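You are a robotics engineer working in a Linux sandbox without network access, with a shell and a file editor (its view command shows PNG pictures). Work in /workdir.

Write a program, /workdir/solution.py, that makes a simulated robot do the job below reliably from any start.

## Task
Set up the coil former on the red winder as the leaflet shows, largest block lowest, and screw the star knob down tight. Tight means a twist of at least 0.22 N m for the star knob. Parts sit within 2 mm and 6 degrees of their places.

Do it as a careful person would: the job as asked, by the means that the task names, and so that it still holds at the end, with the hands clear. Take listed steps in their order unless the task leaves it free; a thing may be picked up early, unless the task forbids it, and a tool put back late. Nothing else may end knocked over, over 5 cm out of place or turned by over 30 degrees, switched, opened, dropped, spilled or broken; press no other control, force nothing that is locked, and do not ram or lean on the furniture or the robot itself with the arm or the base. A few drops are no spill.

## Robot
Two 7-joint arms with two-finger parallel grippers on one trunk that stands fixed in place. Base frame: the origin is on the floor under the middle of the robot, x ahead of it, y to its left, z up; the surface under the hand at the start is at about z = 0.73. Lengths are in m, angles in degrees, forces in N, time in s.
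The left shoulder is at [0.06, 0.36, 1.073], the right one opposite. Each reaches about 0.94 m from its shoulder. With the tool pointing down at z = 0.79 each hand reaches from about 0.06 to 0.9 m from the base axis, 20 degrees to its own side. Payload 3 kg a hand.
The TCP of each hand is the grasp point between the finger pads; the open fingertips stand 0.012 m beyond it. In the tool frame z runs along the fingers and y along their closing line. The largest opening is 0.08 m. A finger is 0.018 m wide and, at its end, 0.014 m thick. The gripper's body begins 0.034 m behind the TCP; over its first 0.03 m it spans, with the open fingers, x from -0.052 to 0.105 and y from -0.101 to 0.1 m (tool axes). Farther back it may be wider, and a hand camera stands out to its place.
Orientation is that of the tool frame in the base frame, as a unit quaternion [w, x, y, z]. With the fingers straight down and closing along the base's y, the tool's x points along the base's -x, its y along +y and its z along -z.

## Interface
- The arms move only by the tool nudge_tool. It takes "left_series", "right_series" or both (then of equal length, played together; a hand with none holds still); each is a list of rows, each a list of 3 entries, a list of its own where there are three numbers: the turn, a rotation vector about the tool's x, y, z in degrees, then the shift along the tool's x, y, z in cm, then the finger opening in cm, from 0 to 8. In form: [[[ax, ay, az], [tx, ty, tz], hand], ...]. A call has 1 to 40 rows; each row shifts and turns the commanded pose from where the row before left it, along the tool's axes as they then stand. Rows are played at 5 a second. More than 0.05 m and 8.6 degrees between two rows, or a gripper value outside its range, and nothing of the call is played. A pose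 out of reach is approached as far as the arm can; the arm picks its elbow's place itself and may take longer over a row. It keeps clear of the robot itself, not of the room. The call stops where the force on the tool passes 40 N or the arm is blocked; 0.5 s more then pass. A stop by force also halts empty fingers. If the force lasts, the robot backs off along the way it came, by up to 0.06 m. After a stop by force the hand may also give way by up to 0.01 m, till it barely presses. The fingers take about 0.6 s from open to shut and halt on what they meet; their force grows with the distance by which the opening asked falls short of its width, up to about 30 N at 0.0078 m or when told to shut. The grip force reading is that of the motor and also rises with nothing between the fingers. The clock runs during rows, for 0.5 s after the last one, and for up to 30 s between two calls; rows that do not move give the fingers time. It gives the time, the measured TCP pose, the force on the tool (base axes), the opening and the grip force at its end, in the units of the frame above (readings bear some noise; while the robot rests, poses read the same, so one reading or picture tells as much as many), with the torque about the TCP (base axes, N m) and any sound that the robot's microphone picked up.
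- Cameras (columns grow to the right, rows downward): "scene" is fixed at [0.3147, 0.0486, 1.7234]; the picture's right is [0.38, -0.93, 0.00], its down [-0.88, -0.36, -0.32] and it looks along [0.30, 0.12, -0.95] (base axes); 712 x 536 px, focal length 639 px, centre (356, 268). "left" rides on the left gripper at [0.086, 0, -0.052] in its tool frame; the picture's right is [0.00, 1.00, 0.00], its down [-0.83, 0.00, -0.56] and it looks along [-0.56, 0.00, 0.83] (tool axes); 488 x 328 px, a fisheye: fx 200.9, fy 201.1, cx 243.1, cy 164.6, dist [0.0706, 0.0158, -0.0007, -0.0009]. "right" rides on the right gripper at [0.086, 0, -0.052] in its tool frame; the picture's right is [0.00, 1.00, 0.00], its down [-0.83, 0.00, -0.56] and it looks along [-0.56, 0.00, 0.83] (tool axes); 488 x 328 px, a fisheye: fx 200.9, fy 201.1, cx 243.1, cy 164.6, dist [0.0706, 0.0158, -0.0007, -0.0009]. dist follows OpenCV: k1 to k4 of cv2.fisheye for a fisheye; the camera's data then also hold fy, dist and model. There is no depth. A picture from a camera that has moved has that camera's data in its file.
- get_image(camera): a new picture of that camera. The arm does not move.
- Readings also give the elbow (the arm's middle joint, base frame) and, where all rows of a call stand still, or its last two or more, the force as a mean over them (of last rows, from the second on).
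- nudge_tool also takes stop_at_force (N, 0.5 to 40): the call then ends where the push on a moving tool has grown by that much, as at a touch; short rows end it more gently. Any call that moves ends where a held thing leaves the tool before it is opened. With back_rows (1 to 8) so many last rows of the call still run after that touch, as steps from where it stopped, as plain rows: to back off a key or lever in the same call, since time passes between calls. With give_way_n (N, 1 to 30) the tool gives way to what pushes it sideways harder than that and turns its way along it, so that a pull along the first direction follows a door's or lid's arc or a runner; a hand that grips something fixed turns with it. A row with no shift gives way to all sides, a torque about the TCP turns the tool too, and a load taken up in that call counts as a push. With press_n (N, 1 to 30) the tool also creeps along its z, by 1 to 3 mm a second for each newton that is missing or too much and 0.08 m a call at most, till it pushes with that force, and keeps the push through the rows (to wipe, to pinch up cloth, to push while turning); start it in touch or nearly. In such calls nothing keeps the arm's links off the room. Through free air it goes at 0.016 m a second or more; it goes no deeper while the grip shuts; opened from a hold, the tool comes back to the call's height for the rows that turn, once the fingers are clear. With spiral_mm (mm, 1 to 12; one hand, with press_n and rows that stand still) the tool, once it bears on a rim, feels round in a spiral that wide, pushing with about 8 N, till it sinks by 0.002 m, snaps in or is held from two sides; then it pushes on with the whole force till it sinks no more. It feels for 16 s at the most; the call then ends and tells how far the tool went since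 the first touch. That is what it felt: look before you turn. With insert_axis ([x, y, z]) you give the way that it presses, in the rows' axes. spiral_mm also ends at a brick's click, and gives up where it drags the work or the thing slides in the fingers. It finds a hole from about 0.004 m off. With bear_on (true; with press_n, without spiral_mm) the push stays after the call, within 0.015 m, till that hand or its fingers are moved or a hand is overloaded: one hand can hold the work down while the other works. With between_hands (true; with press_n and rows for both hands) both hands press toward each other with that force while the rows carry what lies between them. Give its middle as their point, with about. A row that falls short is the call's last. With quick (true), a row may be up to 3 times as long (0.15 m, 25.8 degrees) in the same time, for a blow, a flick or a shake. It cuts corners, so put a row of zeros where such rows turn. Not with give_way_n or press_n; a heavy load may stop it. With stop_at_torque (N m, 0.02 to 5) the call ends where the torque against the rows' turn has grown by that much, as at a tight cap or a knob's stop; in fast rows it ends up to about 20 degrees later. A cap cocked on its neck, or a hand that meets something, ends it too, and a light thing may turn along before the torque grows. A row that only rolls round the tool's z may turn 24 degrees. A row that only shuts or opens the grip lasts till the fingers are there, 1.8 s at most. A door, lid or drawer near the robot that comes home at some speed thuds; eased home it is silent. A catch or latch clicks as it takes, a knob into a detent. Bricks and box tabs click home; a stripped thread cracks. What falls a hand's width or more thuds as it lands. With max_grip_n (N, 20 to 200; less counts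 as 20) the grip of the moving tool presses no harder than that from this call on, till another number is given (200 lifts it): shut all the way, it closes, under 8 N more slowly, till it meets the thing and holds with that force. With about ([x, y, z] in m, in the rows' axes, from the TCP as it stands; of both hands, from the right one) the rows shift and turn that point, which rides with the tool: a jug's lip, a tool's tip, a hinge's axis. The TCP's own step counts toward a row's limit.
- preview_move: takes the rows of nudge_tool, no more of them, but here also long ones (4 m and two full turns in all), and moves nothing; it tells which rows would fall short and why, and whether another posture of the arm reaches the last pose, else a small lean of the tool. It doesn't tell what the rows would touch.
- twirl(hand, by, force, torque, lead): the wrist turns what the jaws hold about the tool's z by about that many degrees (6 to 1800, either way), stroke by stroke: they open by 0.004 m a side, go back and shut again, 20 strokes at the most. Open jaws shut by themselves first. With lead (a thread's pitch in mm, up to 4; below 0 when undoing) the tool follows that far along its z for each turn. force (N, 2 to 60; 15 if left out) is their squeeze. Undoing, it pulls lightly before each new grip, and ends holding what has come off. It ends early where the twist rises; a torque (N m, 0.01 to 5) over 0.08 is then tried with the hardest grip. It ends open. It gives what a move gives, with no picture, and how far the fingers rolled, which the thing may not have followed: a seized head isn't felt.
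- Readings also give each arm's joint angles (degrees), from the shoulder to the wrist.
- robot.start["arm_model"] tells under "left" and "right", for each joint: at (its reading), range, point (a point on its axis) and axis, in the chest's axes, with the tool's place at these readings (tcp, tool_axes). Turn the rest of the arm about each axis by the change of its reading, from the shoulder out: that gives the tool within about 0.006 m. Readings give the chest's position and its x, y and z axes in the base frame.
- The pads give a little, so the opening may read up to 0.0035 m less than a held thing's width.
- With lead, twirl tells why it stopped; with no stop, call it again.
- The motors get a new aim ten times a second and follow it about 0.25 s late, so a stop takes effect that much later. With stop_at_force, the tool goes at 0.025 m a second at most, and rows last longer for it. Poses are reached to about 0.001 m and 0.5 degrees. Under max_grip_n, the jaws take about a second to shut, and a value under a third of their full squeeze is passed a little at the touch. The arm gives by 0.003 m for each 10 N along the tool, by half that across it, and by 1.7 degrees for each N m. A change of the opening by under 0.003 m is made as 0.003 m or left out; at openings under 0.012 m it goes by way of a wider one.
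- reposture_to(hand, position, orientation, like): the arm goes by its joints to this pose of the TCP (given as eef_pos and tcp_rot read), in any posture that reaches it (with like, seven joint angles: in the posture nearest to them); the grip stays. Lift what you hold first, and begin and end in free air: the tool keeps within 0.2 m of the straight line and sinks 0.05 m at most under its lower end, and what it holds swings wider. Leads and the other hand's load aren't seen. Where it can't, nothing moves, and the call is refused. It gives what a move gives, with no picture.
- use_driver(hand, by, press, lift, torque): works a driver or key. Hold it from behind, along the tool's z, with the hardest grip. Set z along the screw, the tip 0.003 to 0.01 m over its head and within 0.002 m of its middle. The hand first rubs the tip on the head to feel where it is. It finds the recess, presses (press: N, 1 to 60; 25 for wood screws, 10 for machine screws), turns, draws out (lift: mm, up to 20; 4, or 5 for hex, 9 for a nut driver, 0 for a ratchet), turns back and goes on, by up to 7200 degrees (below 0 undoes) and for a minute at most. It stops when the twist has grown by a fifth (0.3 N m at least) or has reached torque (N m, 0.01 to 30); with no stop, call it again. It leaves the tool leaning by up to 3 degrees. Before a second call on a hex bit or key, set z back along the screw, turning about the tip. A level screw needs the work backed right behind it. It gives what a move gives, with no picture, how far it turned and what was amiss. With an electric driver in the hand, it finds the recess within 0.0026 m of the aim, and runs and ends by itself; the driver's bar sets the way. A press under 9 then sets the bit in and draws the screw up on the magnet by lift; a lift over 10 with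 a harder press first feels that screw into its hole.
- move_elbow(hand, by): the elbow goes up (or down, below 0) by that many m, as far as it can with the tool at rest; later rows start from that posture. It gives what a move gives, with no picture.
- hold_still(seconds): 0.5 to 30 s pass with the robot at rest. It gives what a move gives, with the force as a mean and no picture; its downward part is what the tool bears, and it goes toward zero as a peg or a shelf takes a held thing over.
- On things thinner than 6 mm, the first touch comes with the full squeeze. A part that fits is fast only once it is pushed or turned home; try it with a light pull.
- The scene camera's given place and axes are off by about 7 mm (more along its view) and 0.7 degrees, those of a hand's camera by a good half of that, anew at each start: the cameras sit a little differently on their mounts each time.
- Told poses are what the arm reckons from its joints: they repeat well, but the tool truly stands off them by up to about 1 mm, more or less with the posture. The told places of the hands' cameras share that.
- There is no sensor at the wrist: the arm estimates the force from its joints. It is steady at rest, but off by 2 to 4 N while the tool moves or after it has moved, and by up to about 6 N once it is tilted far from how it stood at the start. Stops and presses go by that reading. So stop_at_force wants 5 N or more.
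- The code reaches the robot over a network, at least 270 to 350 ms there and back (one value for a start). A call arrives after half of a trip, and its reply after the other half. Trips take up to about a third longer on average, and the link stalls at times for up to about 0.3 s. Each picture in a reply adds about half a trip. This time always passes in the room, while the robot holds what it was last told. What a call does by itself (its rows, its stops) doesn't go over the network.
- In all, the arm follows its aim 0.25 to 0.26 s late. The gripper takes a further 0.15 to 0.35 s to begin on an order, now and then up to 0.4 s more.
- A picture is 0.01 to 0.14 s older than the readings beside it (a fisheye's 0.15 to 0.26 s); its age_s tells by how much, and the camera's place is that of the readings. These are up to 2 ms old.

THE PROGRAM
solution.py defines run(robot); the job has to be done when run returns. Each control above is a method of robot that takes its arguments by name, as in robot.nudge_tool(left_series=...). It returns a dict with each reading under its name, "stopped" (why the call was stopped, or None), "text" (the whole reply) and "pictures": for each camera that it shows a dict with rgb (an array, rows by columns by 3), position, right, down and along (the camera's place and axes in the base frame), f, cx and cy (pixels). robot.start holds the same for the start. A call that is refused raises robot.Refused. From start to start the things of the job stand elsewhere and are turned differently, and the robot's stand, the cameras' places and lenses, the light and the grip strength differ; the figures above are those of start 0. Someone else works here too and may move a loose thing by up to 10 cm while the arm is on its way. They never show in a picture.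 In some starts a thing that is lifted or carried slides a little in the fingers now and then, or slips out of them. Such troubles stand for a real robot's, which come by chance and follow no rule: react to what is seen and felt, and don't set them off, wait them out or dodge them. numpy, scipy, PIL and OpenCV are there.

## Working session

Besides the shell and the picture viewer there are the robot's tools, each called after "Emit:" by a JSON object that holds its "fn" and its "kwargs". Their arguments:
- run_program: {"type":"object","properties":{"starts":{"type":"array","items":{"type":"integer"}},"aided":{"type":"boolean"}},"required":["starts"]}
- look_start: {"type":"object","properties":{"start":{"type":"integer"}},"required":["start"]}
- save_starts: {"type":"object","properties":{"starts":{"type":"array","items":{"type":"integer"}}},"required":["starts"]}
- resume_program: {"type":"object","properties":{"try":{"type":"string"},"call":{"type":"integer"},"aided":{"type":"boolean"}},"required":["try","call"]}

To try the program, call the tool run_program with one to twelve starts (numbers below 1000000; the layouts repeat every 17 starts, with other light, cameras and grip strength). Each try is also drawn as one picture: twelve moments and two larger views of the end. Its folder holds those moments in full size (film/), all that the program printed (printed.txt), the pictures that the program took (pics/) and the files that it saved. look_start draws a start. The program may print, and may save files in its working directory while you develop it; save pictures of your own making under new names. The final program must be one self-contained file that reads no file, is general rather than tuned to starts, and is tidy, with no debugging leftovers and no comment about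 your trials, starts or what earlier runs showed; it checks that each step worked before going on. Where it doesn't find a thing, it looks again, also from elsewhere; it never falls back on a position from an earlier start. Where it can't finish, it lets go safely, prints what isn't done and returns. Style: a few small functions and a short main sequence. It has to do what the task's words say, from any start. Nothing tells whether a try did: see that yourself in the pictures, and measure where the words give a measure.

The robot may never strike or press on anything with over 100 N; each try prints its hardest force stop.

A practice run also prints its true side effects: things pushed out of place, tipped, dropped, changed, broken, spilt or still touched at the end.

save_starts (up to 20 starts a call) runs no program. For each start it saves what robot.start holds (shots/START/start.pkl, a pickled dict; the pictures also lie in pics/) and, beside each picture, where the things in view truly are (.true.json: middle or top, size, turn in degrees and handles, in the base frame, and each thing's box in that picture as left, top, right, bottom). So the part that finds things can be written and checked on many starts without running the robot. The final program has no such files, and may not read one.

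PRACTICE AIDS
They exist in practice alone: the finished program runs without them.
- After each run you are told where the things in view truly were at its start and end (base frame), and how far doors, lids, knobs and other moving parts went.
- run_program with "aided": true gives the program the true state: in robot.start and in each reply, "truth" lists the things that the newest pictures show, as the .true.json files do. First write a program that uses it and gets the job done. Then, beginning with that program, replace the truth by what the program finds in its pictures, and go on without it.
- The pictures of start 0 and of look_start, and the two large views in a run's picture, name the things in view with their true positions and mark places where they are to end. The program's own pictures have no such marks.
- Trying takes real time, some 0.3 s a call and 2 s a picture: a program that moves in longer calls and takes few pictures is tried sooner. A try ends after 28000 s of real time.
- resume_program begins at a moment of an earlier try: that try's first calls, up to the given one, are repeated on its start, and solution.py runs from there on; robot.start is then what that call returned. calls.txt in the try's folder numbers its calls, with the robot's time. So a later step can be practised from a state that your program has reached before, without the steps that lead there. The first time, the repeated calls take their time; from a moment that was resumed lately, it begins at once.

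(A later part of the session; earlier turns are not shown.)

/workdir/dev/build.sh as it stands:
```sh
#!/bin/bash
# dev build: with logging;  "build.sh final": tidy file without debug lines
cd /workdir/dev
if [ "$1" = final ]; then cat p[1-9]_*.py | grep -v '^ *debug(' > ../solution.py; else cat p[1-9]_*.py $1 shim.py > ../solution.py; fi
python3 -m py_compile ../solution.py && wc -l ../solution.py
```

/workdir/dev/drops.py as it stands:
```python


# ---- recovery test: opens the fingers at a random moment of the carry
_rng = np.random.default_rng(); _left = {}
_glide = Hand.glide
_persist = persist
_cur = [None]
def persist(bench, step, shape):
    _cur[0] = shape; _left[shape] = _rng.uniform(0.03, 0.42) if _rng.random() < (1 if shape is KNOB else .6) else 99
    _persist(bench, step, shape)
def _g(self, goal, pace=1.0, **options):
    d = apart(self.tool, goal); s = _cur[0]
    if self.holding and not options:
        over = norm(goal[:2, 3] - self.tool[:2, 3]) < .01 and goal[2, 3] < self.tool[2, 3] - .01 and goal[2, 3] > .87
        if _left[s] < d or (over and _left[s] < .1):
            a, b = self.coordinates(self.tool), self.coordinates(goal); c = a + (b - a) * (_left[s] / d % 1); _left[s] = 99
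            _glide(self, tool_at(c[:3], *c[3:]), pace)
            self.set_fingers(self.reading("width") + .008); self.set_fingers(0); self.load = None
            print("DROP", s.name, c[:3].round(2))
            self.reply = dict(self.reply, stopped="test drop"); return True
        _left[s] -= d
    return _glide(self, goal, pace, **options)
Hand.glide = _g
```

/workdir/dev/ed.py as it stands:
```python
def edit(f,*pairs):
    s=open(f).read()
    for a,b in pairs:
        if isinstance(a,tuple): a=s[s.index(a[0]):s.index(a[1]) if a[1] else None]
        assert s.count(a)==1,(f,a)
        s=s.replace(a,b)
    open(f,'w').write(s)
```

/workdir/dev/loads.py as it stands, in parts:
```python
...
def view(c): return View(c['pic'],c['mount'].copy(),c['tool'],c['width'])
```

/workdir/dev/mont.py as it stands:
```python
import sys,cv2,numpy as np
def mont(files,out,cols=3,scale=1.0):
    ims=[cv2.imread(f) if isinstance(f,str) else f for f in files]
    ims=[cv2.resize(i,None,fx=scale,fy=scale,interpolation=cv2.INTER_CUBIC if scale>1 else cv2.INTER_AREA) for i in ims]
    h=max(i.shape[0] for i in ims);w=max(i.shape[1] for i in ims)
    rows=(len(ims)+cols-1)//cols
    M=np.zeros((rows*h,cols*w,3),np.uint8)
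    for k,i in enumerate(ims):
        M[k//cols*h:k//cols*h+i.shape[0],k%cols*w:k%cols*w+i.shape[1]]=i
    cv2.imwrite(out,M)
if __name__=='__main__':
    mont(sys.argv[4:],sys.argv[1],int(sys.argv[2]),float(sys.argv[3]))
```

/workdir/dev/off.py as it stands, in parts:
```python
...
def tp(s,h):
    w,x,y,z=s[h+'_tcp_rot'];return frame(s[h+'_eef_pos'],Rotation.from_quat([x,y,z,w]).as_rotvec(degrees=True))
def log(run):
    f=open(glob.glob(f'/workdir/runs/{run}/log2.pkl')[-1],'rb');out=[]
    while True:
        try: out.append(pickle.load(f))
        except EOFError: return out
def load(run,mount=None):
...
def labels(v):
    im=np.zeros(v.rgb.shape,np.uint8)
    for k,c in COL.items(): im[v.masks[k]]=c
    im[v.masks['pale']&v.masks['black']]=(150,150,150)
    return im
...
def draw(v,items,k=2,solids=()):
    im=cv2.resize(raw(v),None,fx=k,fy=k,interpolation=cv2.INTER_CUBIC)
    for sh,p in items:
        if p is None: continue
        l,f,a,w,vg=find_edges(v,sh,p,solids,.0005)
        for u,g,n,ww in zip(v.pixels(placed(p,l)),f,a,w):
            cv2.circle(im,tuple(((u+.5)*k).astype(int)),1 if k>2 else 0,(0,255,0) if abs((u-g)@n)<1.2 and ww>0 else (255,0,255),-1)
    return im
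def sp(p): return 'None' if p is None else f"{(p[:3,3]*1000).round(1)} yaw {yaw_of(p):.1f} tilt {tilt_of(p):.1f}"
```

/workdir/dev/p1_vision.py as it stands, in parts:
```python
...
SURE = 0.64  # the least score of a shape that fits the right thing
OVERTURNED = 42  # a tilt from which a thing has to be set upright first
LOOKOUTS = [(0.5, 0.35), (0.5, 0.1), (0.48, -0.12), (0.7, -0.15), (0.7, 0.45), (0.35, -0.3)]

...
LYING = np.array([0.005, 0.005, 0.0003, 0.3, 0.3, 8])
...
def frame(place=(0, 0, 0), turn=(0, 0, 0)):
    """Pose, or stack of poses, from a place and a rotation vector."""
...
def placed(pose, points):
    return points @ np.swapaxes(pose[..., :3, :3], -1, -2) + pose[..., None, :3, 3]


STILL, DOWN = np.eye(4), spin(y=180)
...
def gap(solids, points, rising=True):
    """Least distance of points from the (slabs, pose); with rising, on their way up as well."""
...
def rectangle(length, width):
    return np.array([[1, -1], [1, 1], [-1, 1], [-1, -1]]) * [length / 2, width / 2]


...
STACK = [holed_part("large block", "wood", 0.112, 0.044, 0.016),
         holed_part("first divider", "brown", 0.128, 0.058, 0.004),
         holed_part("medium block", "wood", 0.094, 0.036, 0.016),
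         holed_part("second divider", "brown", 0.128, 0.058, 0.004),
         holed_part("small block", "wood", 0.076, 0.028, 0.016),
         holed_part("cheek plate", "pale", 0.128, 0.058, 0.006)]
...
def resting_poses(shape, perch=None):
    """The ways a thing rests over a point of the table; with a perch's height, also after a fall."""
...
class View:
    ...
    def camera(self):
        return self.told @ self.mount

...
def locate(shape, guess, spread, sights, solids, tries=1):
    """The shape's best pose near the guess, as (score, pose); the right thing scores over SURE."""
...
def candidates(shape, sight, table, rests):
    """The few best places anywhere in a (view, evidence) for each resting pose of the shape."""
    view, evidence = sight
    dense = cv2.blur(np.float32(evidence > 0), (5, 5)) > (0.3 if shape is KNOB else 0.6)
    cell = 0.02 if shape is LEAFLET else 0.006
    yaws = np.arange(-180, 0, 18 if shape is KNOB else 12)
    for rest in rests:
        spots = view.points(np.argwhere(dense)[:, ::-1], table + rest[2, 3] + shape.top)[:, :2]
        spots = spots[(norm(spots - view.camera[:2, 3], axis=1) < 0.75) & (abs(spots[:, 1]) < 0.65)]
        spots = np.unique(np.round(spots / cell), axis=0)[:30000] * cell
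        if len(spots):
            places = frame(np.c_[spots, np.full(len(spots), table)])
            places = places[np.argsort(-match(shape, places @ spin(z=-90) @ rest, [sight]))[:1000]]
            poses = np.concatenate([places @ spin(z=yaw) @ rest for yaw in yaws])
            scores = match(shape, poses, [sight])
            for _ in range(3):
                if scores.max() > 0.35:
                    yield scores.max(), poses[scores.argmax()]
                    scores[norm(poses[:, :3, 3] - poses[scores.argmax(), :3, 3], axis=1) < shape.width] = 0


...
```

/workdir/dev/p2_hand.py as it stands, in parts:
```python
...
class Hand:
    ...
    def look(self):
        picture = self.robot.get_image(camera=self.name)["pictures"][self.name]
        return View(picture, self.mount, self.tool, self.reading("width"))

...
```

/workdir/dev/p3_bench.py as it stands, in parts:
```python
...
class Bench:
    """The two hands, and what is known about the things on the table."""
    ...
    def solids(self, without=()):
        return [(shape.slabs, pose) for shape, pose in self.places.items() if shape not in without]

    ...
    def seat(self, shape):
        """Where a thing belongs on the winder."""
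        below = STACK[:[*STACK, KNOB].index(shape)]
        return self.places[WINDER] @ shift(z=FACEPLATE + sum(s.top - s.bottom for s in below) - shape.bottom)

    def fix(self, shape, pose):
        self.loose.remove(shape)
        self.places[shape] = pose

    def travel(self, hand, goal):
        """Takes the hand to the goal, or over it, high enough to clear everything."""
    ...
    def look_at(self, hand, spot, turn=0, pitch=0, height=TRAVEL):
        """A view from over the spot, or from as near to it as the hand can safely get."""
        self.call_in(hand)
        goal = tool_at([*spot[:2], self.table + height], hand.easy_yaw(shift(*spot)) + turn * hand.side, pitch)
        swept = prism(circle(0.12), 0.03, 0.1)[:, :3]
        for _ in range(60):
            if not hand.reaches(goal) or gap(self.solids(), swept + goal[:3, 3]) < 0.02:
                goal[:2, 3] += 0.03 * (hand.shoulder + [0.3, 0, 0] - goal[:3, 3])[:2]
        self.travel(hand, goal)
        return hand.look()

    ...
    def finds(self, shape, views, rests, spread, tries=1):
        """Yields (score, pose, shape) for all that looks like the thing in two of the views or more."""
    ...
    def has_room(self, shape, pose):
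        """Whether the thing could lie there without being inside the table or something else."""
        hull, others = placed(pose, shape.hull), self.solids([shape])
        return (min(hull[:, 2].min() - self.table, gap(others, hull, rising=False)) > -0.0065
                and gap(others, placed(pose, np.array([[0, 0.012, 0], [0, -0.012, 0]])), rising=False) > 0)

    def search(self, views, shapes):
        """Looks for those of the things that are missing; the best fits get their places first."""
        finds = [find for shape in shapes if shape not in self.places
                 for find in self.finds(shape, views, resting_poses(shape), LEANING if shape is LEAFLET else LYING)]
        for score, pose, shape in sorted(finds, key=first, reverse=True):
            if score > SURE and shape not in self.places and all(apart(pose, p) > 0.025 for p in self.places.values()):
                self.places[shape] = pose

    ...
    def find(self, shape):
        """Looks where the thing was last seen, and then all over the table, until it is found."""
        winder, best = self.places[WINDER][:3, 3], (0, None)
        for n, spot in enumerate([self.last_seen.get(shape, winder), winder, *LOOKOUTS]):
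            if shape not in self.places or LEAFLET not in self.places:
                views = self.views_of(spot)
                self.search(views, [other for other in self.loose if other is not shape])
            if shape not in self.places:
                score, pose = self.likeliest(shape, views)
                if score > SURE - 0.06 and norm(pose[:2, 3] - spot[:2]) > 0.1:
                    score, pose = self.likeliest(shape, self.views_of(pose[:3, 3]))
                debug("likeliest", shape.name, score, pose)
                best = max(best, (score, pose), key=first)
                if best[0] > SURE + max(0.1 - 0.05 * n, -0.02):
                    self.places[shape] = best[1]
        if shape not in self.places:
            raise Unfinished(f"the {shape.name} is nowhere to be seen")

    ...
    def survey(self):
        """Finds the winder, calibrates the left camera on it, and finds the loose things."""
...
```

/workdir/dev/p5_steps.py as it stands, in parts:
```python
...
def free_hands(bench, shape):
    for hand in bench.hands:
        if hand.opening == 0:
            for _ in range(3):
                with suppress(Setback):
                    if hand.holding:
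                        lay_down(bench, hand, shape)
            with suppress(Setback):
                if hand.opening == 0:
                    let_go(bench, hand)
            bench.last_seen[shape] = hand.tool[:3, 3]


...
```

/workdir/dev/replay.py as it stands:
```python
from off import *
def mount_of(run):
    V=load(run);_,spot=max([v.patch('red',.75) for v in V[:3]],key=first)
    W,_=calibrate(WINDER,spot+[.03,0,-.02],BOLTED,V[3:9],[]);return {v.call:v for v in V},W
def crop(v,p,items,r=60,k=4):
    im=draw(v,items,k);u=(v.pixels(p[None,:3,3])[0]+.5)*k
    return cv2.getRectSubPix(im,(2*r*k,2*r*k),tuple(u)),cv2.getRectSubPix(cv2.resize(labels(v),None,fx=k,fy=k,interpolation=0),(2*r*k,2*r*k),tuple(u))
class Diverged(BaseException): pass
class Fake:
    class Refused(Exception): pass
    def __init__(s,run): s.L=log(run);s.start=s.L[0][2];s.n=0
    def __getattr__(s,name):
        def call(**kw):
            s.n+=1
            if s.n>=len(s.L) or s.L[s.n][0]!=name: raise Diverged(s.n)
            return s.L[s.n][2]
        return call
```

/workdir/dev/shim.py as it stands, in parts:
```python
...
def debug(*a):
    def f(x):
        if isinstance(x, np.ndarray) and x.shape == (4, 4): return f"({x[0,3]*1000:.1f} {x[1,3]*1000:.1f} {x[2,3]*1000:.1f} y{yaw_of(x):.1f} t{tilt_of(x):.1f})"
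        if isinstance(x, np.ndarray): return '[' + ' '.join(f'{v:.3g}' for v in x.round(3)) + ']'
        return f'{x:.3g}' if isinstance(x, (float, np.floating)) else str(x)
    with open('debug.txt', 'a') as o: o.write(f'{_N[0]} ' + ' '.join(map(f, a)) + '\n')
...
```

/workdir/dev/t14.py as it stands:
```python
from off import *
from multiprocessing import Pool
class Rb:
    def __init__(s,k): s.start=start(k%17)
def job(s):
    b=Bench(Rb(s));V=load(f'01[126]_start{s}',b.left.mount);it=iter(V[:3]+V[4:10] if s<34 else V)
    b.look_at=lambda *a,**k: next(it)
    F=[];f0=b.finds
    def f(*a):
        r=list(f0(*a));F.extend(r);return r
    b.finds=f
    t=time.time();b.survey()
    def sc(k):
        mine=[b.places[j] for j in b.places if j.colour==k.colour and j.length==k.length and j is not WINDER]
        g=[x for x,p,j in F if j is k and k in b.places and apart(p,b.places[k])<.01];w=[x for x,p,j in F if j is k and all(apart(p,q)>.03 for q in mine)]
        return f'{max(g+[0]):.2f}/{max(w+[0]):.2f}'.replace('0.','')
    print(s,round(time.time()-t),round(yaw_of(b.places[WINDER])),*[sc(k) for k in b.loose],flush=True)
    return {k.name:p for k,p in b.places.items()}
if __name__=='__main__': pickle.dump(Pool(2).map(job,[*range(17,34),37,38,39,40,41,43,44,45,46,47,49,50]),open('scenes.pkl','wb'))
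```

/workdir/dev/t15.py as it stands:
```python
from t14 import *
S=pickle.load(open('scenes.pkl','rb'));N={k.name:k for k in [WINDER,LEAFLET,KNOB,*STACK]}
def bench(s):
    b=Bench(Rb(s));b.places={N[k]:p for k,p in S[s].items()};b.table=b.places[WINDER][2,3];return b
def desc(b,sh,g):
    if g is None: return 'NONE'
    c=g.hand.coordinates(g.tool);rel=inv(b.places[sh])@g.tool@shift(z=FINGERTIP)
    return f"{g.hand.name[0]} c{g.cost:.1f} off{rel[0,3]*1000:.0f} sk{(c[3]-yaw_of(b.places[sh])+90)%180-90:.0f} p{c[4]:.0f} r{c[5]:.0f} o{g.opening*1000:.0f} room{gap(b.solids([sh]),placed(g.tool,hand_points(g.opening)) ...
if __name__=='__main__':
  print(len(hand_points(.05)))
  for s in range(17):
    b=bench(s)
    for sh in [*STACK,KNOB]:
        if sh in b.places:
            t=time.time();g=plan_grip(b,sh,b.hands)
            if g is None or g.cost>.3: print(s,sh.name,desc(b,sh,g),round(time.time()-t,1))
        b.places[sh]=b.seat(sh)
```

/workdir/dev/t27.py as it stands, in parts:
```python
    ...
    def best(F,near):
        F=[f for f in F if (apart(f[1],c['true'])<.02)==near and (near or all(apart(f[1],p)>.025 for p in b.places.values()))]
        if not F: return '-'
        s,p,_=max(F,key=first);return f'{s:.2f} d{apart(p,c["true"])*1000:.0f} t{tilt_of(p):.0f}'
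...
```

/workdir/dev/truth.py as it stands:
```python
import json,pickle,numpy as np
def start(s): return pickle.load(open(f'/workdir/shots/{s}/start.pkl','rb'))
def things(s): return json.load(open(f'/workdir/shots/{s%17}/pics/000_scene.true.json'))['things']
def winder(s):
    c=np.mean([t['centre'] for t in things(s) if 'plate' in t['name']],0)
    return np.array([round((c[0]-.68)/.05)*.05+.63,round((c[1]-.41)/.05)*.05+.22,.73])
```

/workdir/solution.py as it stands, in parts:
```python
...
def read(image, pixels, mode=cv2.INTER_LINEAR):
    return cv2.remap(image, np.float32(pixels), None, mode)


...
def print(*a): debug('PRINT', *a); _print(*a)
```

```bash
cd /workdir/dev; sed 's/^from t14 import \*/from t14 import *\nexec(open("old\/solution_016.py").read().split("# ---- development")[0])/; s/scenes.pkl/scenes_old.pkl/' t15.py > t15old.py; python3 t15old.py | grep -v " c[0-3]\.[0-9] "
```

```text
1414
1 large block l c6.3 off-11 sk35 p8 r-0 o80 room3 sl[0. 0.] 4.5
1 small block l c7.3 off-0 sk-90 p-24 r-0 o80 room4 sl[0. 0.] 8.1
2 medium block r c4.8 off19 sk7 p-16 r-0 o59 room8 sl[-14. -54.] 2.1
2 cheek plate l c4.2 off0 sk-14 p24 r-4 o80 room7 sl[0. 0.] 1.5
3 medium block l c4.2 off0 sk-14 p-24 r-0 o54 room6 sl[0. 0.] 0.3
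6 large block r c5.9 off34 sk14 p0 r-0 o67 room6 sl[25.  0.] 3.9
8 cheek plate l c4.8 off1 sk-25 p24 r-4 o80 room40 sl[0. 0.] 0.2
```

Emit:
{"fn": "run_program", "kwargs": {"starts": [17,18,19,20,23,25], "aided": true}}

```text
start 17: the program ran to its end; ended at 58 s after 23 calls; force stops 0; side effects: none; picture: runs/020_start17/film.png
truly, at the start (base frame, m): large former block middle [0.525, 0.168, 0.738], turned 59.0 degrees; divider plate middle [0.585, 0.407, 0.746], turned -93.0 degrees; medium former block middle [0.611, -0.022, 0.738], turned 86.0 degrees; divider plate middle [0.68, 0.41, 0.746], turned -90.0 degrees; small former block middle [0.768, 0.176, 0.738], turned 43.0 degrees; cheek plate middle [0.77, 0.41, 0.747], turned -90.0 degrees; star knob middle [0.691, -0.051, 0.741], turned 172.0 degrees
truly, at the end (base frame, m): large former block middle [0.525, 0.168, 0.738], turned 59.0 degrees; divider plate middle [0.585, 0.407, 0.746], turned -93.0 degrees; medium former block middle [0.611, -0.022, 0.738], turned 86.0 degrees; divider plate middle [0.68, 0.41, 0.746], turned -90.0 degrees; small former block middle [0.768, 0.176, 0.738], turned 43.0 degrees; cheek plate middle [0.77, 0.41, 0.747], turned -90.0 degrees; star knob middle [0.691, -0.051, 0.741], turned 172.0 degrees; leaflet middle [0.95, 0.16, 0.863], turned -86.0 degrees
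Traceback (most recent call last):
  File "solution.py", line 1158, in run
    try: _run(log)
         ~~~~^^^^^
  File "solution.py", line 1108, in run
    persist(bench, screw_tight if shape is KNOB else stack, shape)
    ~~~~~~~^^^^^^^^^^^^^^^^^^^^^^^^^^^^^^^^^^^^^^^^^^^^^^^^^^^^^^^
  File "solution.py", line 1124, in persist
    _persist(bench, step, shape)
    ~~~~~~~~^^^^^^^^^^^^^^^^^^^^
  File "solution.py", line 1093, in persist
    if step(bench, shape):
       ~~~~^^^^^^^^^^^^^^
  File "solution.py", line 1036, in stack
    elif put_on(bench, shape):
         ~~~~~~^^^^^^^^^^^^^^
  File "solution.py", line 1001, in put_on
    if (bench.on_stud(place) and tilt_of(place) < 10) or (pick_up(bench, shape) and thread(bench, shape)):
                                                          ~~~~~~~^^^^^^^^^^^^^^
  File "solution.py", line 925, in pick_up
    bench.tried_grips.append(grip.tool)
    ^^^^^^^^^^^^^^^^^
AttributeError: 'Bench' object has no attribute 'tried_grips'. Did you mean: 'failed_grips'?

calls 23 real 76 cpu 20

start 18: the program ran to its end; ended at 69 s after 23 calls; force stops 0; side effects: none; picture: runs/020_start18/film.png
truly, at the start (base frame, m): large former block middle [0.754, 0.227, 0.738], turned 101.0 degrees; divider plate middle [0.59, 0.41, 0.746], turned -90.0 degrees; medium former block middle [0.748, 0.022, 0.738], turned -100.0 degrees; divider plate middle [0.685, 0.414, 0.746], turned -86.0 degrees; small former block middle [0.559, 0.235, 0.738], turned 103.0 degrees; cheek plate middle [0.764, 0.419, 0.747], turned -91.0 degrees; star knob middle [0.58, 0.14, 0.741], turned -30.0 degrees
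truly, at the end (base frame, m): large former block middle [0.754, 0.227, 0.738], turned 101.0 degrees; divider plate middle [0.59, 0.41, 0.746], turned -90.0 degrees; medium former block middle [0.748, 0.022, 0.738], turned -100.0 degrees; divider plate middle [0.685, 0.414, 0.746], turned -86.0 degrees; small former block middle [0.559, 0.235, 0.738], turned 103.0 degrees; cheek plate middle [0.764, 0.419, 0.747], turned -91.0 degrees; star knob middle [0.58, 0.14, 0.741], turned -30.0 degrees; leaflet middle [0.941, 0.149, 0.863], turned -85.0 degrees
Traceback (most recent call last):
  File "solution.py", line 1158, in run
    try: _run(log)
         ~~~~^^^^^
  File "solution.py", line 1108, in run
    persist(bench, screw_tight if shape is KNOB else stack, shape)
    ~~~~~~~^^^^^^^^^^^^^^^^^^^^^^^^^^^^^^^^^^^^^^^^^^^^^^^^^^^^^^^
  File "solution.py", line 1124, in persist
    _persist(bench, step, shape)
    ~~~~~~~~^^^^^^^^^^^^^^^^^^^^
  File "solution.py", line 1093, in persist
    if step(bench, shape):
       ~~~~^^^^^^^^^^^^^^
  File "solution.py", line 1036, in stack
    elif put_on(bench, shape):
         ~~~~~~^^^^^^^^^^^^^^
  File "solution.py", line 1001, in put_on
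    if (bench.on_stud(place) and tilt_of(place) < 10) or (pick_up(bench, shape) and thread(bench, shape)):
                                                          ~~~~~~~^^^^^^^^^^^^^^
  File "solution.py", line 925, in pick_up
    bench.tried_grips.append(grip.tool)
    ^^^^^^^^^^^^^^^^^
AttributeError: 'Bench' object has no attribute 'tried_grips'. Did you mean: 'failed_grips'?

calls 23 real 93 cpu 29

start 19: the program ran to its end; ended at 85 s after 36 calls; force stops 0; side effects: none; picture: runs/020_start19/film.png
truly, at the start (base frame, m): large former block middle [0.781, -0.113, 0.738], turned 81.0 degrees; divider plate middle [0.64, 0.26, 0.746], turned -90.0 degrees; medium former block middle [0.764, 0.009, 0.738], turned 85.0 degrees; divider plate middle [0.722, 0.259, 0.746], turned -90.0 degrees; small former block middle [0.467, -0.159, 0.738], turned 142.0 degrees; cheek plate middle [0.82, 0.26, 0.747], turned -90.0 degrees; star knob middle [0.616, 0.005, 0.741], turned 31.0 degrees
truly, at the end (base frame, m): large former block middle [0.781, -0.113, 0.738], turned 81.0 degrees; divider plate middle [0.64, 0.26, 0.746], turned -90.0 degrees; medium former block middle [0.764, 0.009, 0.738], turned 85.0 degrees; divider plate middle [0.722, 0.259, 0.746], turned -90.0 degrees; small former block middle [0.467, -0.159, 0.738], turned 142.0 degrees; cheek plate middle [0.82, 0.26, 0.747], turned -90.0 degrees; star knob middle [0.616, 0.005, 0.741], turned 31.0 degrees; leaflet middle [1.004, 0.094, 0.863], turned -86.0 degrees
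Traceback (most recent call last):
  File "solution.py", line 1158, in run
    try: _run(log)
         ~~~~^^^^^
  File "solution.py", line 1108, in run
    persist(bench, screw_tight if shape is KNOB else stack, shape)
    ~~~~~~~^^^^^^^^^^^^^^^^^^^^^^^^^^^^^^^^^^^^^^^^^^^^^^^^^^^^^^^
  File "solution.py", line 1124, in persist
    _persist(bench, step, shape)
    ~~~~~~~~^^^^^^^^^^^^^^^^^^^^
  File "solution.py", line 1093, in persist
    if step(bench, shape):
       ~~~~^^^^^^^^^^^^^^
  File "solution.py", line 1036, in stack
    elif put_on(bench, shape):
         ~~~~~~^^^^^^^^^^^^^^
  File "solution.py", line 1001, in put_on
    if (bench.on_stud(place) and tilt_of(place) < 10) or (pick_up(bench, shape) and thread(bench, shape)):
                                                          ~~~~~~~^^^^^^^^^^^^^^
  File "solution.py", line 925, in pick_up
    bench.tried_grips.append(grip.tool)
    ^^^^^^^^^^^^^^^^^
AttributeError: 'Bench' object has no attribute 'tried_grips'. Did you mean: 'failed_grips'?

calls 36 real 83 cpu 19

start 20: the program ran to its end; ended at 57 s after 23 calls; force stops 0; side effects: none; picture: runs/020_start20/film.png
truly, at the start (base frame, m): large former block middle [0.63, 0.104, 0.738], turned -8.0 degrees; divider plate middle [0.69, 0.41, 0.746], turned -90.0 degrees; medium former block middle [0.861, 0.101, 0.738], turned 24.0 degrees; divider plate middle [0.785, 0.407, 0.746], turned -91.0 degrees; small former block middle [0.529, -0.01, 0.738], turned -64.0 degrees; cheek plate middle [0.874, 0.411, 0.747], turned -93.0 degrees; star knob middle [0.622, 0.196, 0.741], turned 120.0 degrees
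truly, at the end (base frame, m): large former block middle [0.63, 0.104, 0.738], turned -8.0 degrees; divider plate middle [0.69, 0.41, 0.746], turned -90.0 degrees; medium former block middle [0.861, 0.101, 0.738], turned 24.0 degrees; divider plate middle [0.785, 0.407, 0.746], turned -91.0 degrees; small former block middle [0.529, -0.01, 0.738], turned -64.0 degrees; cheek plate middle [0.874, 0.411, 0.747], turned -93.0 degrees; star knob middle [0.622, 0.196, 0.741], turned 120.0 degrees
Traceback (most recent call last):
  File "solution.py", line 1158, in run
    try: _run(log)
         ~~~~^^^^^
  File "solution.py", line 1108, in run
    persist(bench, screw_tight if shape is KNOB else stack, shape)
    ~~~~~~~^^^^^^^^^^^^^^^^^^^^^^^^^^^^^^^^^^^^^^^^^^^^^^^^^^^^^^^
  File "solution.py", line 1124, in persist
    _persist(bench, step, shape)
    ~~~~~~~~^^^^^^^^^^^^^^^^^^^^
  File "solution.py", line 1093, in persist
    if step(bench, shape):
       ~~~~^^^^^^^^^^^^^^
  File "solution.py", line 1036, in stack
    elif put_on(bench, shape):
         ~~~~~~^^^^^^^^^^^^^^
  File "solution.py", line 1001, in put_on
    if (bench.on_stud(place) and tilt_of(place) < 10) or (pick_up(bench, shape) and thread(bench, shape)):
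                                                          ~~~~~~~^^^^^^^^^^^^^^
  File "solution.py", line 925, in pick_up
    bench.tried_grips.append(grip.tool)
    ^^^^^^^^^^^^^^^^^
AttributeError: 'Bench' object has no attribute 'tried_grips'. Did you mean: 'failed_grips'?

calls 23 real 79 cpu 20

start 23: the program ran to its end; ended at 95 s after 36 calls; force stops 0; side effects: none; picture: runs/020_start23/film.png
truly, at the start (base frame, m): large former block middle [0.735, -0.005, 0.738], turned 108.0 degrees; divider plate middle [0.59, 0.21, 0.746], turned -90.0 degrees; medium former block middle [0.46, 0.07, 0.738], turned 42.0 degrees; divider plate middle [0.68, 0.21, 0.746], turned -90.0 degrees; small former block middle [0.543, -0.136, 0.738], turned 32.0 degrees; cheek plate middle [0.771, 0.217, 0.747], turned -91.0 degrees; star knob middle [0.755, 0.111, 0.741], turned 108.0 degrees
truly, at the end (base frame, m): large former block middle [0.735, -0.005, 0.738], turned 108.0 degrees; divider plate middle [0.59, 0.21, 0.746], turned -90.0 degrees; medium former block middle [0.46, 0.07, 0.738], turned 42.0 degrees; divider plate middle [0.68, 0.21, 0.746], turned -90.0 degrees; small former block middle [0.543, -0.136, 0.738], turned 32.0 degrees; cheek plate middle [0.771, 0.217, 0.747], turned -91.0 degrees; star knob middle [0.755, 0.111, 0.741], turned 108.0 degrees; leaflet middle [0.962, -0.02, 0.863], turned -90.0 degrees
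Traceback (most recent call last):
  File "solution.py", line 1158, in run
    try: _run(log)
         ~~~~^^^^^
  File "solution.py", line 1108, in run
    persist(bench, screw_tight if shape is KNOB else stack, shape)
    ~~~~~~~^^^^^^^^^^^^^^^^^^^^^^^^^^^^^^^^^^^^^^^^^^^^^^^^^^^^^^^
  File "solution.py", line 1124, in persist
    _persist(bench, step, shape)
    ~~~~~~~~^^^^^^^^^^^^^^^^^^^^
  File "solution.py", line 1093, in persist
    if step(bench, shape):
       ~~~~^^^^^^^^^^^^^^
  File "solution.py", line 1036, in stack
    elif put_on(bench, shape):
         ~~~~~~^^^^^^^^^^^^^^
  File "solution.py", line 1001, in put_on
    if (bench.on_stud(place) and tilt_of(place) < 10) or (pick_up(bench, shape) and thread(bench, shape)):
                                                          ~~~~~~~^^^^^^^^^^^^^^
  File "solution.py", line 925, in pick_up
    bench.tried_grips.append(grip.tool)
    ^^^^^^^^^^^^^^^^^
AttributeError: 'Bench' object has no attribute 'tried_grips'. Did you mean: 'failed_grips'?

calls 36 real 96 cpu 28

start 25: the program ran to its end; ended at 58 s after 23 calls; force stops 0; side effects: none; picture: runs/020_start25/film.png
truly, at the start (base frame, m): large former block middle [0.586, 0.342, 0.738], turned 33.0 degrees; divider plate middle [0.69, 0.46, 0.746], turned -90.0 degrees; medium former block middle [0.648, -0.014, 0.738], turned 15.0 degrees; divider plate middle [0.78, 0.453, 0.746], turned -86.0 degrees; small former block middle [0.673, 0.111, 0.738], turned -142.0 degrees; cheek plate middle [0.877, 0.468, 0.747], turned -89.0 degrees; star knob middle [0.569, 0.231, 0.741], turned -166.0 degrees
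truly, at the end (base frame, m): large former block middle [0.586, 0.342, 0.738], turned 33.0 degrees; divider plate middle [0.69, 0.46, 0.746], turned -90.0 degrees; medium former block middle [0.648, -0.014, 0.738], turned 15.0 degrees; divider plate middle [0.78, 0.453, 0.746], turned -86.0 degrees; small former block middle [0.673, 0.111, 0.738], turned -142.0 degrees; cheek plate middle [0.877, 0.468, 0.747], turned -89.0 degrees; star knob middle [0.569, 0.231, 0.741], turned -166.0 degrees
Traceback (most recent call last):
  File "solution.py", line 1158, in run
    try: _run(log)
         ~~~~^^^^^
  File "solution.py", line 1108, in run
    persist(bench, screw_tight if shape is KNOB else stack, shape)
    ~~~~~~~^^^^^^^^^^^^^^^^^^^^^^^^^^^^^^^^^^^^^^^^^^^^^^^^^^^^^^^
  File "solution.py", line 1124, in persist
    _persist(bench, step, shape)
    ~~~~~~~~^^^^^^^^^^^^^^^^^^^^
  File "solution.py", line 1093, in persist
    if step(bench, shape):
       ~~~~^^^^^^^^^^^^^^
  File "solution.py", line 1036, in stack
    elif put_on(bench, shape):
         ~~~~~~^^^^^^^^^^^^^^
  File "solution.py", line 1001, in put_on
    if (bench.on_stud(place) and tilt_of(place) < 10) or (pick_up(bench, shape) and thread(bench, shape)):
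                                                          ~~~~~~~^^^^^^^^^^^^^^
  File "solution.py", line 925, in pick_up
    bench.tried_grips.append(grip.tool)
    ^^^^^^^^^^^^^^^^^
AttributeError: 'Bench' object has no attribute 'tried_grips'. Did you mean: 'failed_grips'?

calls 23 real 81 cpu 20
```

```bash
cd /workdir/dev; sed -i 's/failed_grips/tried_grips/' p*.py; cat > lint.py <<'E'
import ast,builtins,sys,re,collections
src=open('/workdir/solution.py').read();T=ast.parse(src)
defs={n.attr for n in ast.walk(T) if isinstance(n,ast.Attribute) and isinstance(n.ctx,ast.Store)}|{n.name for n in ast.walk(T) if isinstance(n,ast.FunctionDef)}|set(' '.join(re.findall(r'namedtuple\("\w+", "([^"]+)"',src)).split())
for n in ast.walk(T):
    if isinstance(n,ast.Attribute) and isinstance(n.value,ast.Name) and n.value.id in('bench','hand','self','grip','shape','view') and n.attr not in defs: print('ATTR',n.lineno,n.attr)
G={n.name for n in T.body if isinstance(n,(ast.FunctionDef,ast.ClassDef))}|{m.id for n in T.body if isinstance(n,ast.Assign) for t in n.targets for m in ast.walk(t) if isinstance(m,ast.Name)}|{a.asname or a.name for n in T.body if isinstance(n,(ast.Import,ast.ImportFrom)) for a in n.names}
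for f in [m for n in T.body for m in (n.body if isinstance(n,ast.ClassDef) else [n]) if isinstance(m,ast.FunctionDef)]:
    loc={m.id for m in ast.walk(f) if isinstance(m,ast.Name) and isinstance(m.ctx,ast.Store)}|{m.arg for m in ast.walk(f) if isinstance(m,ast.arg)}|{m.name for m in ast.walk(f) if isinstance(m,(ast.FunctionDef,ast.ExceptHandler)) and m is not f}
    use={m.id for m in ast.walk(f) if isinstance(m,ast.Name) and isinstance(m.ctx,ast.Load)}
    for u in use-loc-G-set(dir(builtins)): print('NAME',f.name,u)
    for u in loc-use-{'_','self',None}: print('unused local',f.name,u)
c=collections.Counter(re.findall(r'\w+',src))
print('unused',[g for g in G|defs if c[g]<2 and g[0]!='_' and g!='run'],'long',[i+1 for i,l in enumerate(src.split('\n')) if len(l)>120 and 'debug' not in l and i<1115])
E
echo 'python3 lint.py' >> build.sh; ./build.sh drops.py
```

```text
1170 ../solution.py
unused [] long []
```

Emit:
{"fn": "run_program", "kwargs": {"starts": [17,23], "aided": true}}

```text
start 17: the program ran to its end; ended at 696 s after 210 calls; force stops 0; side effects: none; picture: runs/021_start17/film.png
truly, at the start (base frame, m): large former block middle [0.525, 0.168, 0.738], turned 59.0 degrees; divider plate middle [0.585, 0.407, 0.746], turned -93.0 degrees; medium former block middle [0.611, -0.022, 0.738], turned 86.0 degrees; divider plate middle [0.68, 0.41, 0.746], turned -90.0 degrees; small former block middle [0.768, 0.176, 0.738], turned 43.0 degrees; cheek plate middle [0.77, 0.41, 0.747], turned -90.0 degrees; star knob middle [0.691, -0.051, 0.741], turned 172.0 degrees
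truly, at the end (base frame, m): large former block middle [0.63, 0.22, 0.81], turned -90.0 degrees; divider plate middle [0.63, 0.22, 0.82], turned -90.0 degrees; medium former block middle [0.63, 0.22, 0.83], turned 90.0 degrees; divider plate middle [0.63, 0.22, 0.84], turned -89.0 degrees; small former block middle [0.63, 0.22, 0.85], turned -89.0 degrees; cheek plate middle [0.798, 0.196, 0.733], turned -133.0 degrees; star knob middle [0.691, -0.051, 0.741], turned 172.0 degrees
DROP cheek plate [0.65 0.25 0.92]
Trying again: test drop.
Not done: the cheek plate is nowhere to be seen. Not on the winder: cheek plate, star knob.
calls 210 real 620 cpu 196

start 23: the program ran to its end; ended at 1010 s after 313 calls; force stops 0; side effects: none; picture: runs/021_start23/film.png
truly, at the start (base frame, m): large former block middle [0.735, -0.005, 0.738], turned 108.0 degrees; divider plate middle [0.59, 0.21, 0.746], turned -90.0 degrees; medium former block middle [0.46, 0.07, 0.738], turned 42.0 degrees; divider plate middle [0.68, 0.21, 0.746], turned -90.0 degrees; small former block middle [0.543, -0.136, 0.738], turned 32.0 degrees; cheek plate middle [0.771, 0.217, 0.747], turned -91.0 degrees; star knob middle [0.755, 0.111, 0.741], turned 108.0 degrees
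truly, at the end (base frame, m): large former block middle [0.63, 0.02, 0.81], turned 90.0 degrees; divider plate middle [0.63, 0.02, 0.84], turned -90.0 degrees; medium former block middle [0.63, 0.02, 0.83], turned 90.0 degrees; divider plate middle [0.63, 0.02, 0.82], turned -90.0 degrees; small former block middle [0.63, 0.02, 0.85], turned 90.0 degrees; cheek plate middle [0.63, 0.02, 0.861], turned -90.0 degrees; star knob middle [0.63, 0.02, 0.875], turned 77.0 degrees
DROP large block [ 0.77 -0.04  0.91]
Trying again: test drop.
DROP medium block [0.46 0.07 0.84]
Trying again: test drop.
DROP star knob [0.69 0.07 0.92]
Trying again: test drop.
Trying again: the left hand fell short.
The star knob takes a twist of 0.51 N m.
calls 313 real 926 cpu 150
```

```bash
cd /workdir/runs; grep -A12 DROP 021_start17/debug.txt | cut -c1-140; grep -A40 "DROP star" 021_start23/debug.txt | cut -c1-150; cd ../dev; cat > rp.py <<'E'
"""bench of a run after its survey, and its views by call"""
from replay import *
def restore(run,k=0):
    F=Fake(run);b=Bench(F);V=load(run,b.left.mount);it=iter(V);b.look_at=lambda *a,**k:next(it);b.survey();del b.look_at
    for s in STACK[:k]: b.fix(s,b.seat(s))
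    return b,{v.call:v for v in V}
def after(V,c,n=3): return [v for k,v in V.items() if k>c][:n]
def sheet(vs,items=(),f='m1.png'): cv2.imwrite(f,np.vstack([np.hstack([draw(v,items,1) for v in vs]),np.hstack([labels(v) for v in vs])]))
E
python3 - <<'E'
from rp import *
b,V=restore('021_start17',5);c=int(next(l for l in open('../runs/021_start17/debug.txt') if 'DROP' in l).split()[0]);vs=after(V,c)
sh=STACK[5];p=frame([.798,.196,.732],(0,0,-133));sheet(vs,[(sh,p)]);del b.places[sh]
print(b.locate(sh,p,LYING,vs)[0],b.has_room(sh,p),[(round(s,2),sp(q)) for s,q,_ in b.finds(sh,vs,resting_poses(sh),LYING)])
E
```

```text
141 PRINT DROP cheek plate [0.65 0.25 0.92]
141 PRINT Trying again: test drop.
148 likeliest cheek plate 0.576 (788.2 200.3 754.2 y49.9 t58.7)
160 likeliest cheek plate 0.472 (1395.5 164.4 760.5 y-1.6 t83.6)
166 likeliest cheek plate 0.515 (849.0 342.9 880.5 y179.6 t24.0)
172 likeliest cheek plate 0.511 (775.2 197.1 757.4 y-116.2 t18.0)
178 likeliest cheek plate 0.499 (99.8 -469.7 755.3 y175.5 t31.5)
190 likeliest cheek plate 0.556 (1270.4 444.2 741.6 y-97.1 t23.9)
196 likeliest cheek plate 0.527 (771.5 221.8 763.7 y-127.0 t67.6)
209 likeliest cheek plate 0.461 (81.1 -320.1 745.3 y-47.3 t0.0)
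209 PRINT Not done: the cheek plate is nowhere to be seen. Not on the winder: cheek plate, star knob.
210 PRINT calls 210 real 620 cpu 196
217 PRINT DROP star knob [0.69 0.07 0.92]
217 PRINT Trying again: test drop.
224 likeliest star knob 0.706 (712.1 70.3 743.7 y123.9 t53.6)
233 PRINT Trying again: the left hand fell short.
239 likeliest star knob 0.69 (712.1 70.1 744.1 y-156.7 t53.4)
245 likeliest star knob 0.69 (712.1 70.0 743.6 y-162.4 t53.3)
245 grip left 0.721 [0.717 0.072 0.748 -157 -8 -0] 0.057 [0 0 0]
247 confirm star knob 0.815 (712.1 70.3 743.4 y-157.9 t53.3)
247 grip left 0.721 [0.717 0.072 0.748 -157 -8 -0] 0.057 [0 0 0]
253 rest [0.45 0.2 0.748 -157 45 -0] (449.5 199.5 741.5 y-160.4 t0.1)
258 grip left 0.00822 [0.448 0.2 0.75 -70.7 -0 -0] 0.055 [0 0 0]
260 confirm star knob 0.902 (448.6 200.2 739.5 y-158.4 t0.0)
260 grip left 0.0024 [0.448 0.2 0.75 -68.4 -0.018 -0.006] 0.055 [0 0 0]
268 load 0.774 (-0.1 -0.1 -9.1 y-89.6 t0.6) was (0.7 1.5 -10.5 y-90.4 t0.2) 0.0348
270 load 0.737 (-0.2 -0.3 -8.9 y-89.6 t0.6) was (-0.1 -0.1 -9.1 y-89.6 t0.6) 0.0348
272    t=744.0 nudge_tool: stopped in row 5 (left hand): it sank and bears again, or is held from two sides; the commanded pose is now th 
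272 threaded 3.78 short 0 entry 12 (1.0 0.1 -8.2 y-0.3 t0.3) [0.0, 0.0, 0.0]
275    t=941.4 twirl: the twist at the wrist rose to the torque asked for 
275 twirl 2 (629.8 19.4 883.7 y83.2 t179.4) 467
281 seat star knob 0.794 (0.2 0.1 -0.5 y10.4 t0.4)
285 snug 0.6 0.0348 41.4
289 snug 0.66 0.0348 40.7
293 snug 0.81 0.0348 41.3
297 snug 0.62 0.0348 41.5
301 snug 0.7 0.0348 41.1
305 snug 0.55 0.0348 41
307 PRINT The star knob takes a twist of 0.51 N m.
312 seat star knob 0.788 (0.1 0.2 -0.4 y5.1 t0.5)
313 PRINT calls 313 real 926 cpu 150
0.8156004119535675 False [(np.float64(0.48), '[794.4 199.6 745.2] yaw -137.1 tilt 0.1'), (np.float64(0.81), '[797.4 195.1 731.4] yaw -133.8 tilt 0.1'), (np.float64(0.48), '[881.5  30.6 745.3] yaw -79.7 tilt 0.0'), (np.float64(0.81), '[797.3 195.1 731.4] yaw -133.8 tilt 0.1'), (np.float64(0.5), '[878.   68.2 745.3] yaw -80.1 tilt 0.1'), (np.float64(0.43), '[885.1 154.9 731.3] yaw -85.6 tilt 0.0'), (np.float64(0.48), '[900.7  28.8 731.4] yaw -69.6 tilt 0.0'), (np.float64(0.48), '[790.  196.1 745.2] yaw -135.8 tilt 0.1'), (np.float64(0.29), '[1086.7  458.3  745.3] yaw -152.6 tilt 0.0')]
```

View /workdir/dev/m1.png

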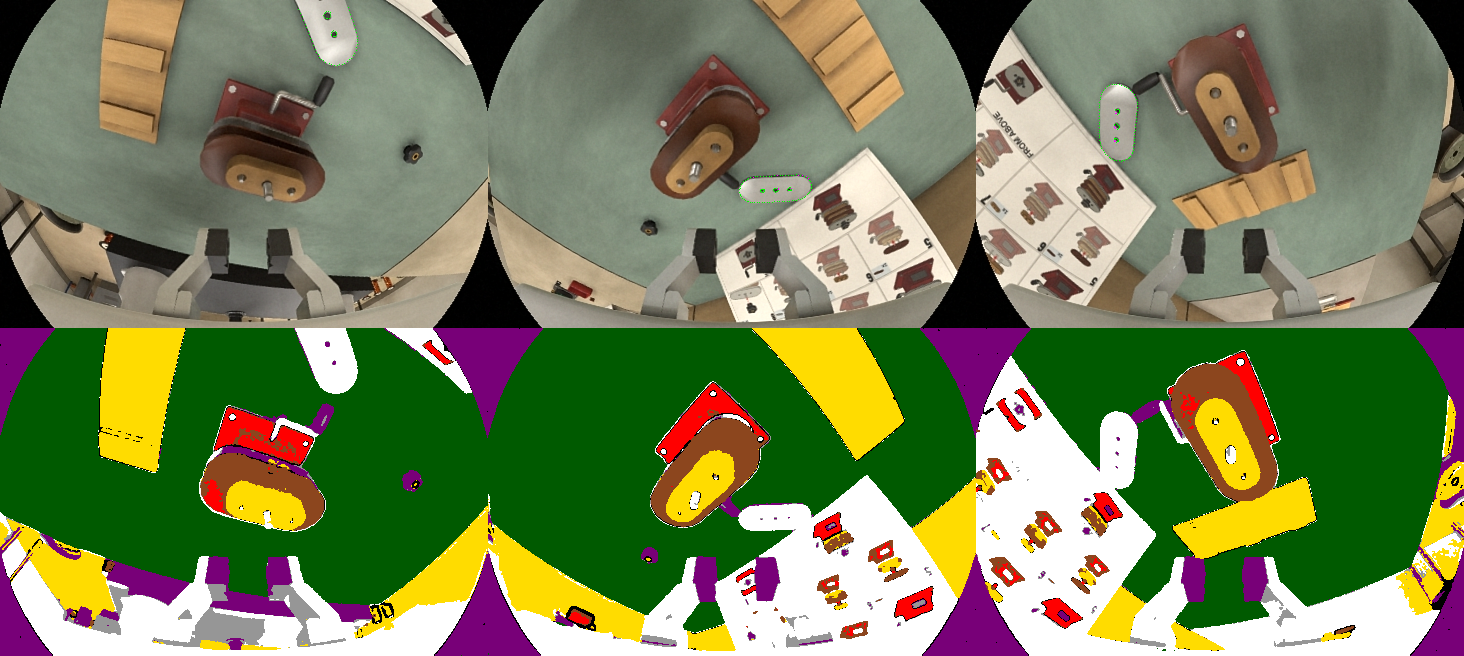

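```bash
cd /workdir/dev; python3 - <<'E'
from off import *
L=log('021_start23')
for i in range(219,236):
    n,kw,r=L[i]
    if n!='get_image': print(i,len(kw['left_series']),sp(tp(r,'left')@DOWN),r['left_joint angles'],[l[:250] for l in r['text'].split('\n') if not l.startswith(('left_','right_','chest','time'))])
E
```

```text
219 10 [695.   68.2 943.4] yaw -174.7 tilt 0.3 [20.7, 33.7, 4.8, 89.5, -3.2, 56.8, -148.2] ["left joints allow a turn about the tool's z of: [70.0, -290.0]"]
221 15 [695.3  68.2 944. ] yaw -59.3 tilt 0.3 [35.8, 34.6, -13.8, 88.8, 9.5, 57.9, -40.2] ["left joints allow a turn about the tool's z of: [180.0, -180.0]"]
223 15 [695.4  67.5 943.6] yaw 50.3 tilt 0.1 [51.3, 38.7, -33.6, 88.5, 23.6, 60.0, 61.9] ["left joints allow a turn about the tool's z of: [290.0, -70.0]"]
225 29 [628.4  21.2 943.8] yaw 178.9 tilt 0.3 [26.7, 27.2, 4.6, 100.0, -2.9, 52.8, -148.6] ["left joints allow a turn about the tool's z of: [90.0, -300.0]"]
227 15 [630.   19.8 943.5] yaw -65.8 tilt 0.3 [42.3, 28.2, -13.2, 99.1, 7.9, 53.7, -39.8] ["left joints allow a turn about the tool's z of: [180.0, -180.0]"]
229 15 [629.3  20.4 943.3] yaw 44.0 tilt 0.2 [57.1, 31.1, -30.4, 99.0, 18.6, 55.1, 63.5] ["left joints allow a turn about the tool's z of: [290.0, -70.0]"]
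231 34 [ 241.3 -346.7  942.1] yaw 166.1 tilt 0.3 [64.1, 40.9, 15.7, 78.9, -11.9, 61.8, -112.2] ['left hand out of reach, approached as far as the arm can: row 29 (row 29: the arm would meet the other arm; short by 0.011 m and 5.0 degrees)', "left joints allow a turn about the tool's z of: [110.0, 0.0]"]
232 6 [ 241.4 -346.7  942.2] yaw 166.1 tilt 0.3 [64.1, 40.9, 15.7, 78.9, -11.8, 61.8, -112.1] ['left hand out of reach, approached as far as the arm can: row 1 (row 1: the arm would meet the other arm; short by 0.017 m and 8.0 degrees)', "left joints allow a turn about the tool's z of: [110.0, 0.0]"]
233 6 [ 241.4 -346.7  942.1] yaw 166.1 tilt 0.3 [64.1, 40.9, 15.7, 78.9, -11.8, 61.8, -112.1] ['left hand out of reach, approached as far as the arm can: row 1 (row 1: the arm would meet the other arm; short by 0.017 m and 8.0 degrees)', "left joints allow a turn about the tool's z of: [110.0, 0.0]"]
234 15 [695.7  67.6 942.5] yaw -174.8 tilt 0.5 [22.6, 34.1, 2.5, 88.8, -1.2, 57.4, -149.5] ["left joints allow a turn about the tool's z of: [70.0, -290.0]"]
```

```bash
cd /workdir/dev; python3 - <<'E'
from ed import edit
edit('p3_bench.py',(("        hull, others = placed(pose, shape.hull), self.solids([shape])","    def search("),'''        core = placed(pose, np.c_[rectangle(0.6 * shape.length, 0.02), np.zeros(4)])
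        return (placed(pose, shape.hull)[:, 2].min() > self.table - 0.006
                and gap(self.solids([shape]), core, rising=False) > -0.003)

'''),("        self.travel(hand, goal)\n        return hand.look()","        with suppress(Setback):\n            self.travel(hand, goal)\n        return hand.look()"),
("if score > SURE - 0.06 and norm","if score > max(SURE - 0.06, best[0]) and norm"))
edit('p1_vision.py',("        spots = spots[(norm(spots - view.camera[:2, 3], axis=1) < 0.75) & (abs(spots[:, 1]) < 0.65)]\n","        spots = spots[(norm(spots - view.camera[:2, 3], axis=1) < 0.75) & (spots > NEAR_RIGHT).all(1)\n                      & (spots < FAR_LEFT).all(1)]\n"),
("LOOKOUTS = [","NEAR_RIGHT, FAR_LEFT = (0.26, -0.65), (1.25, 0.75)  # corners of the area that is searched\nLOOKOUTS = ["))
E
./build.sh drops.py
```

```text
1173 ../solution.py
unused [] long []
```

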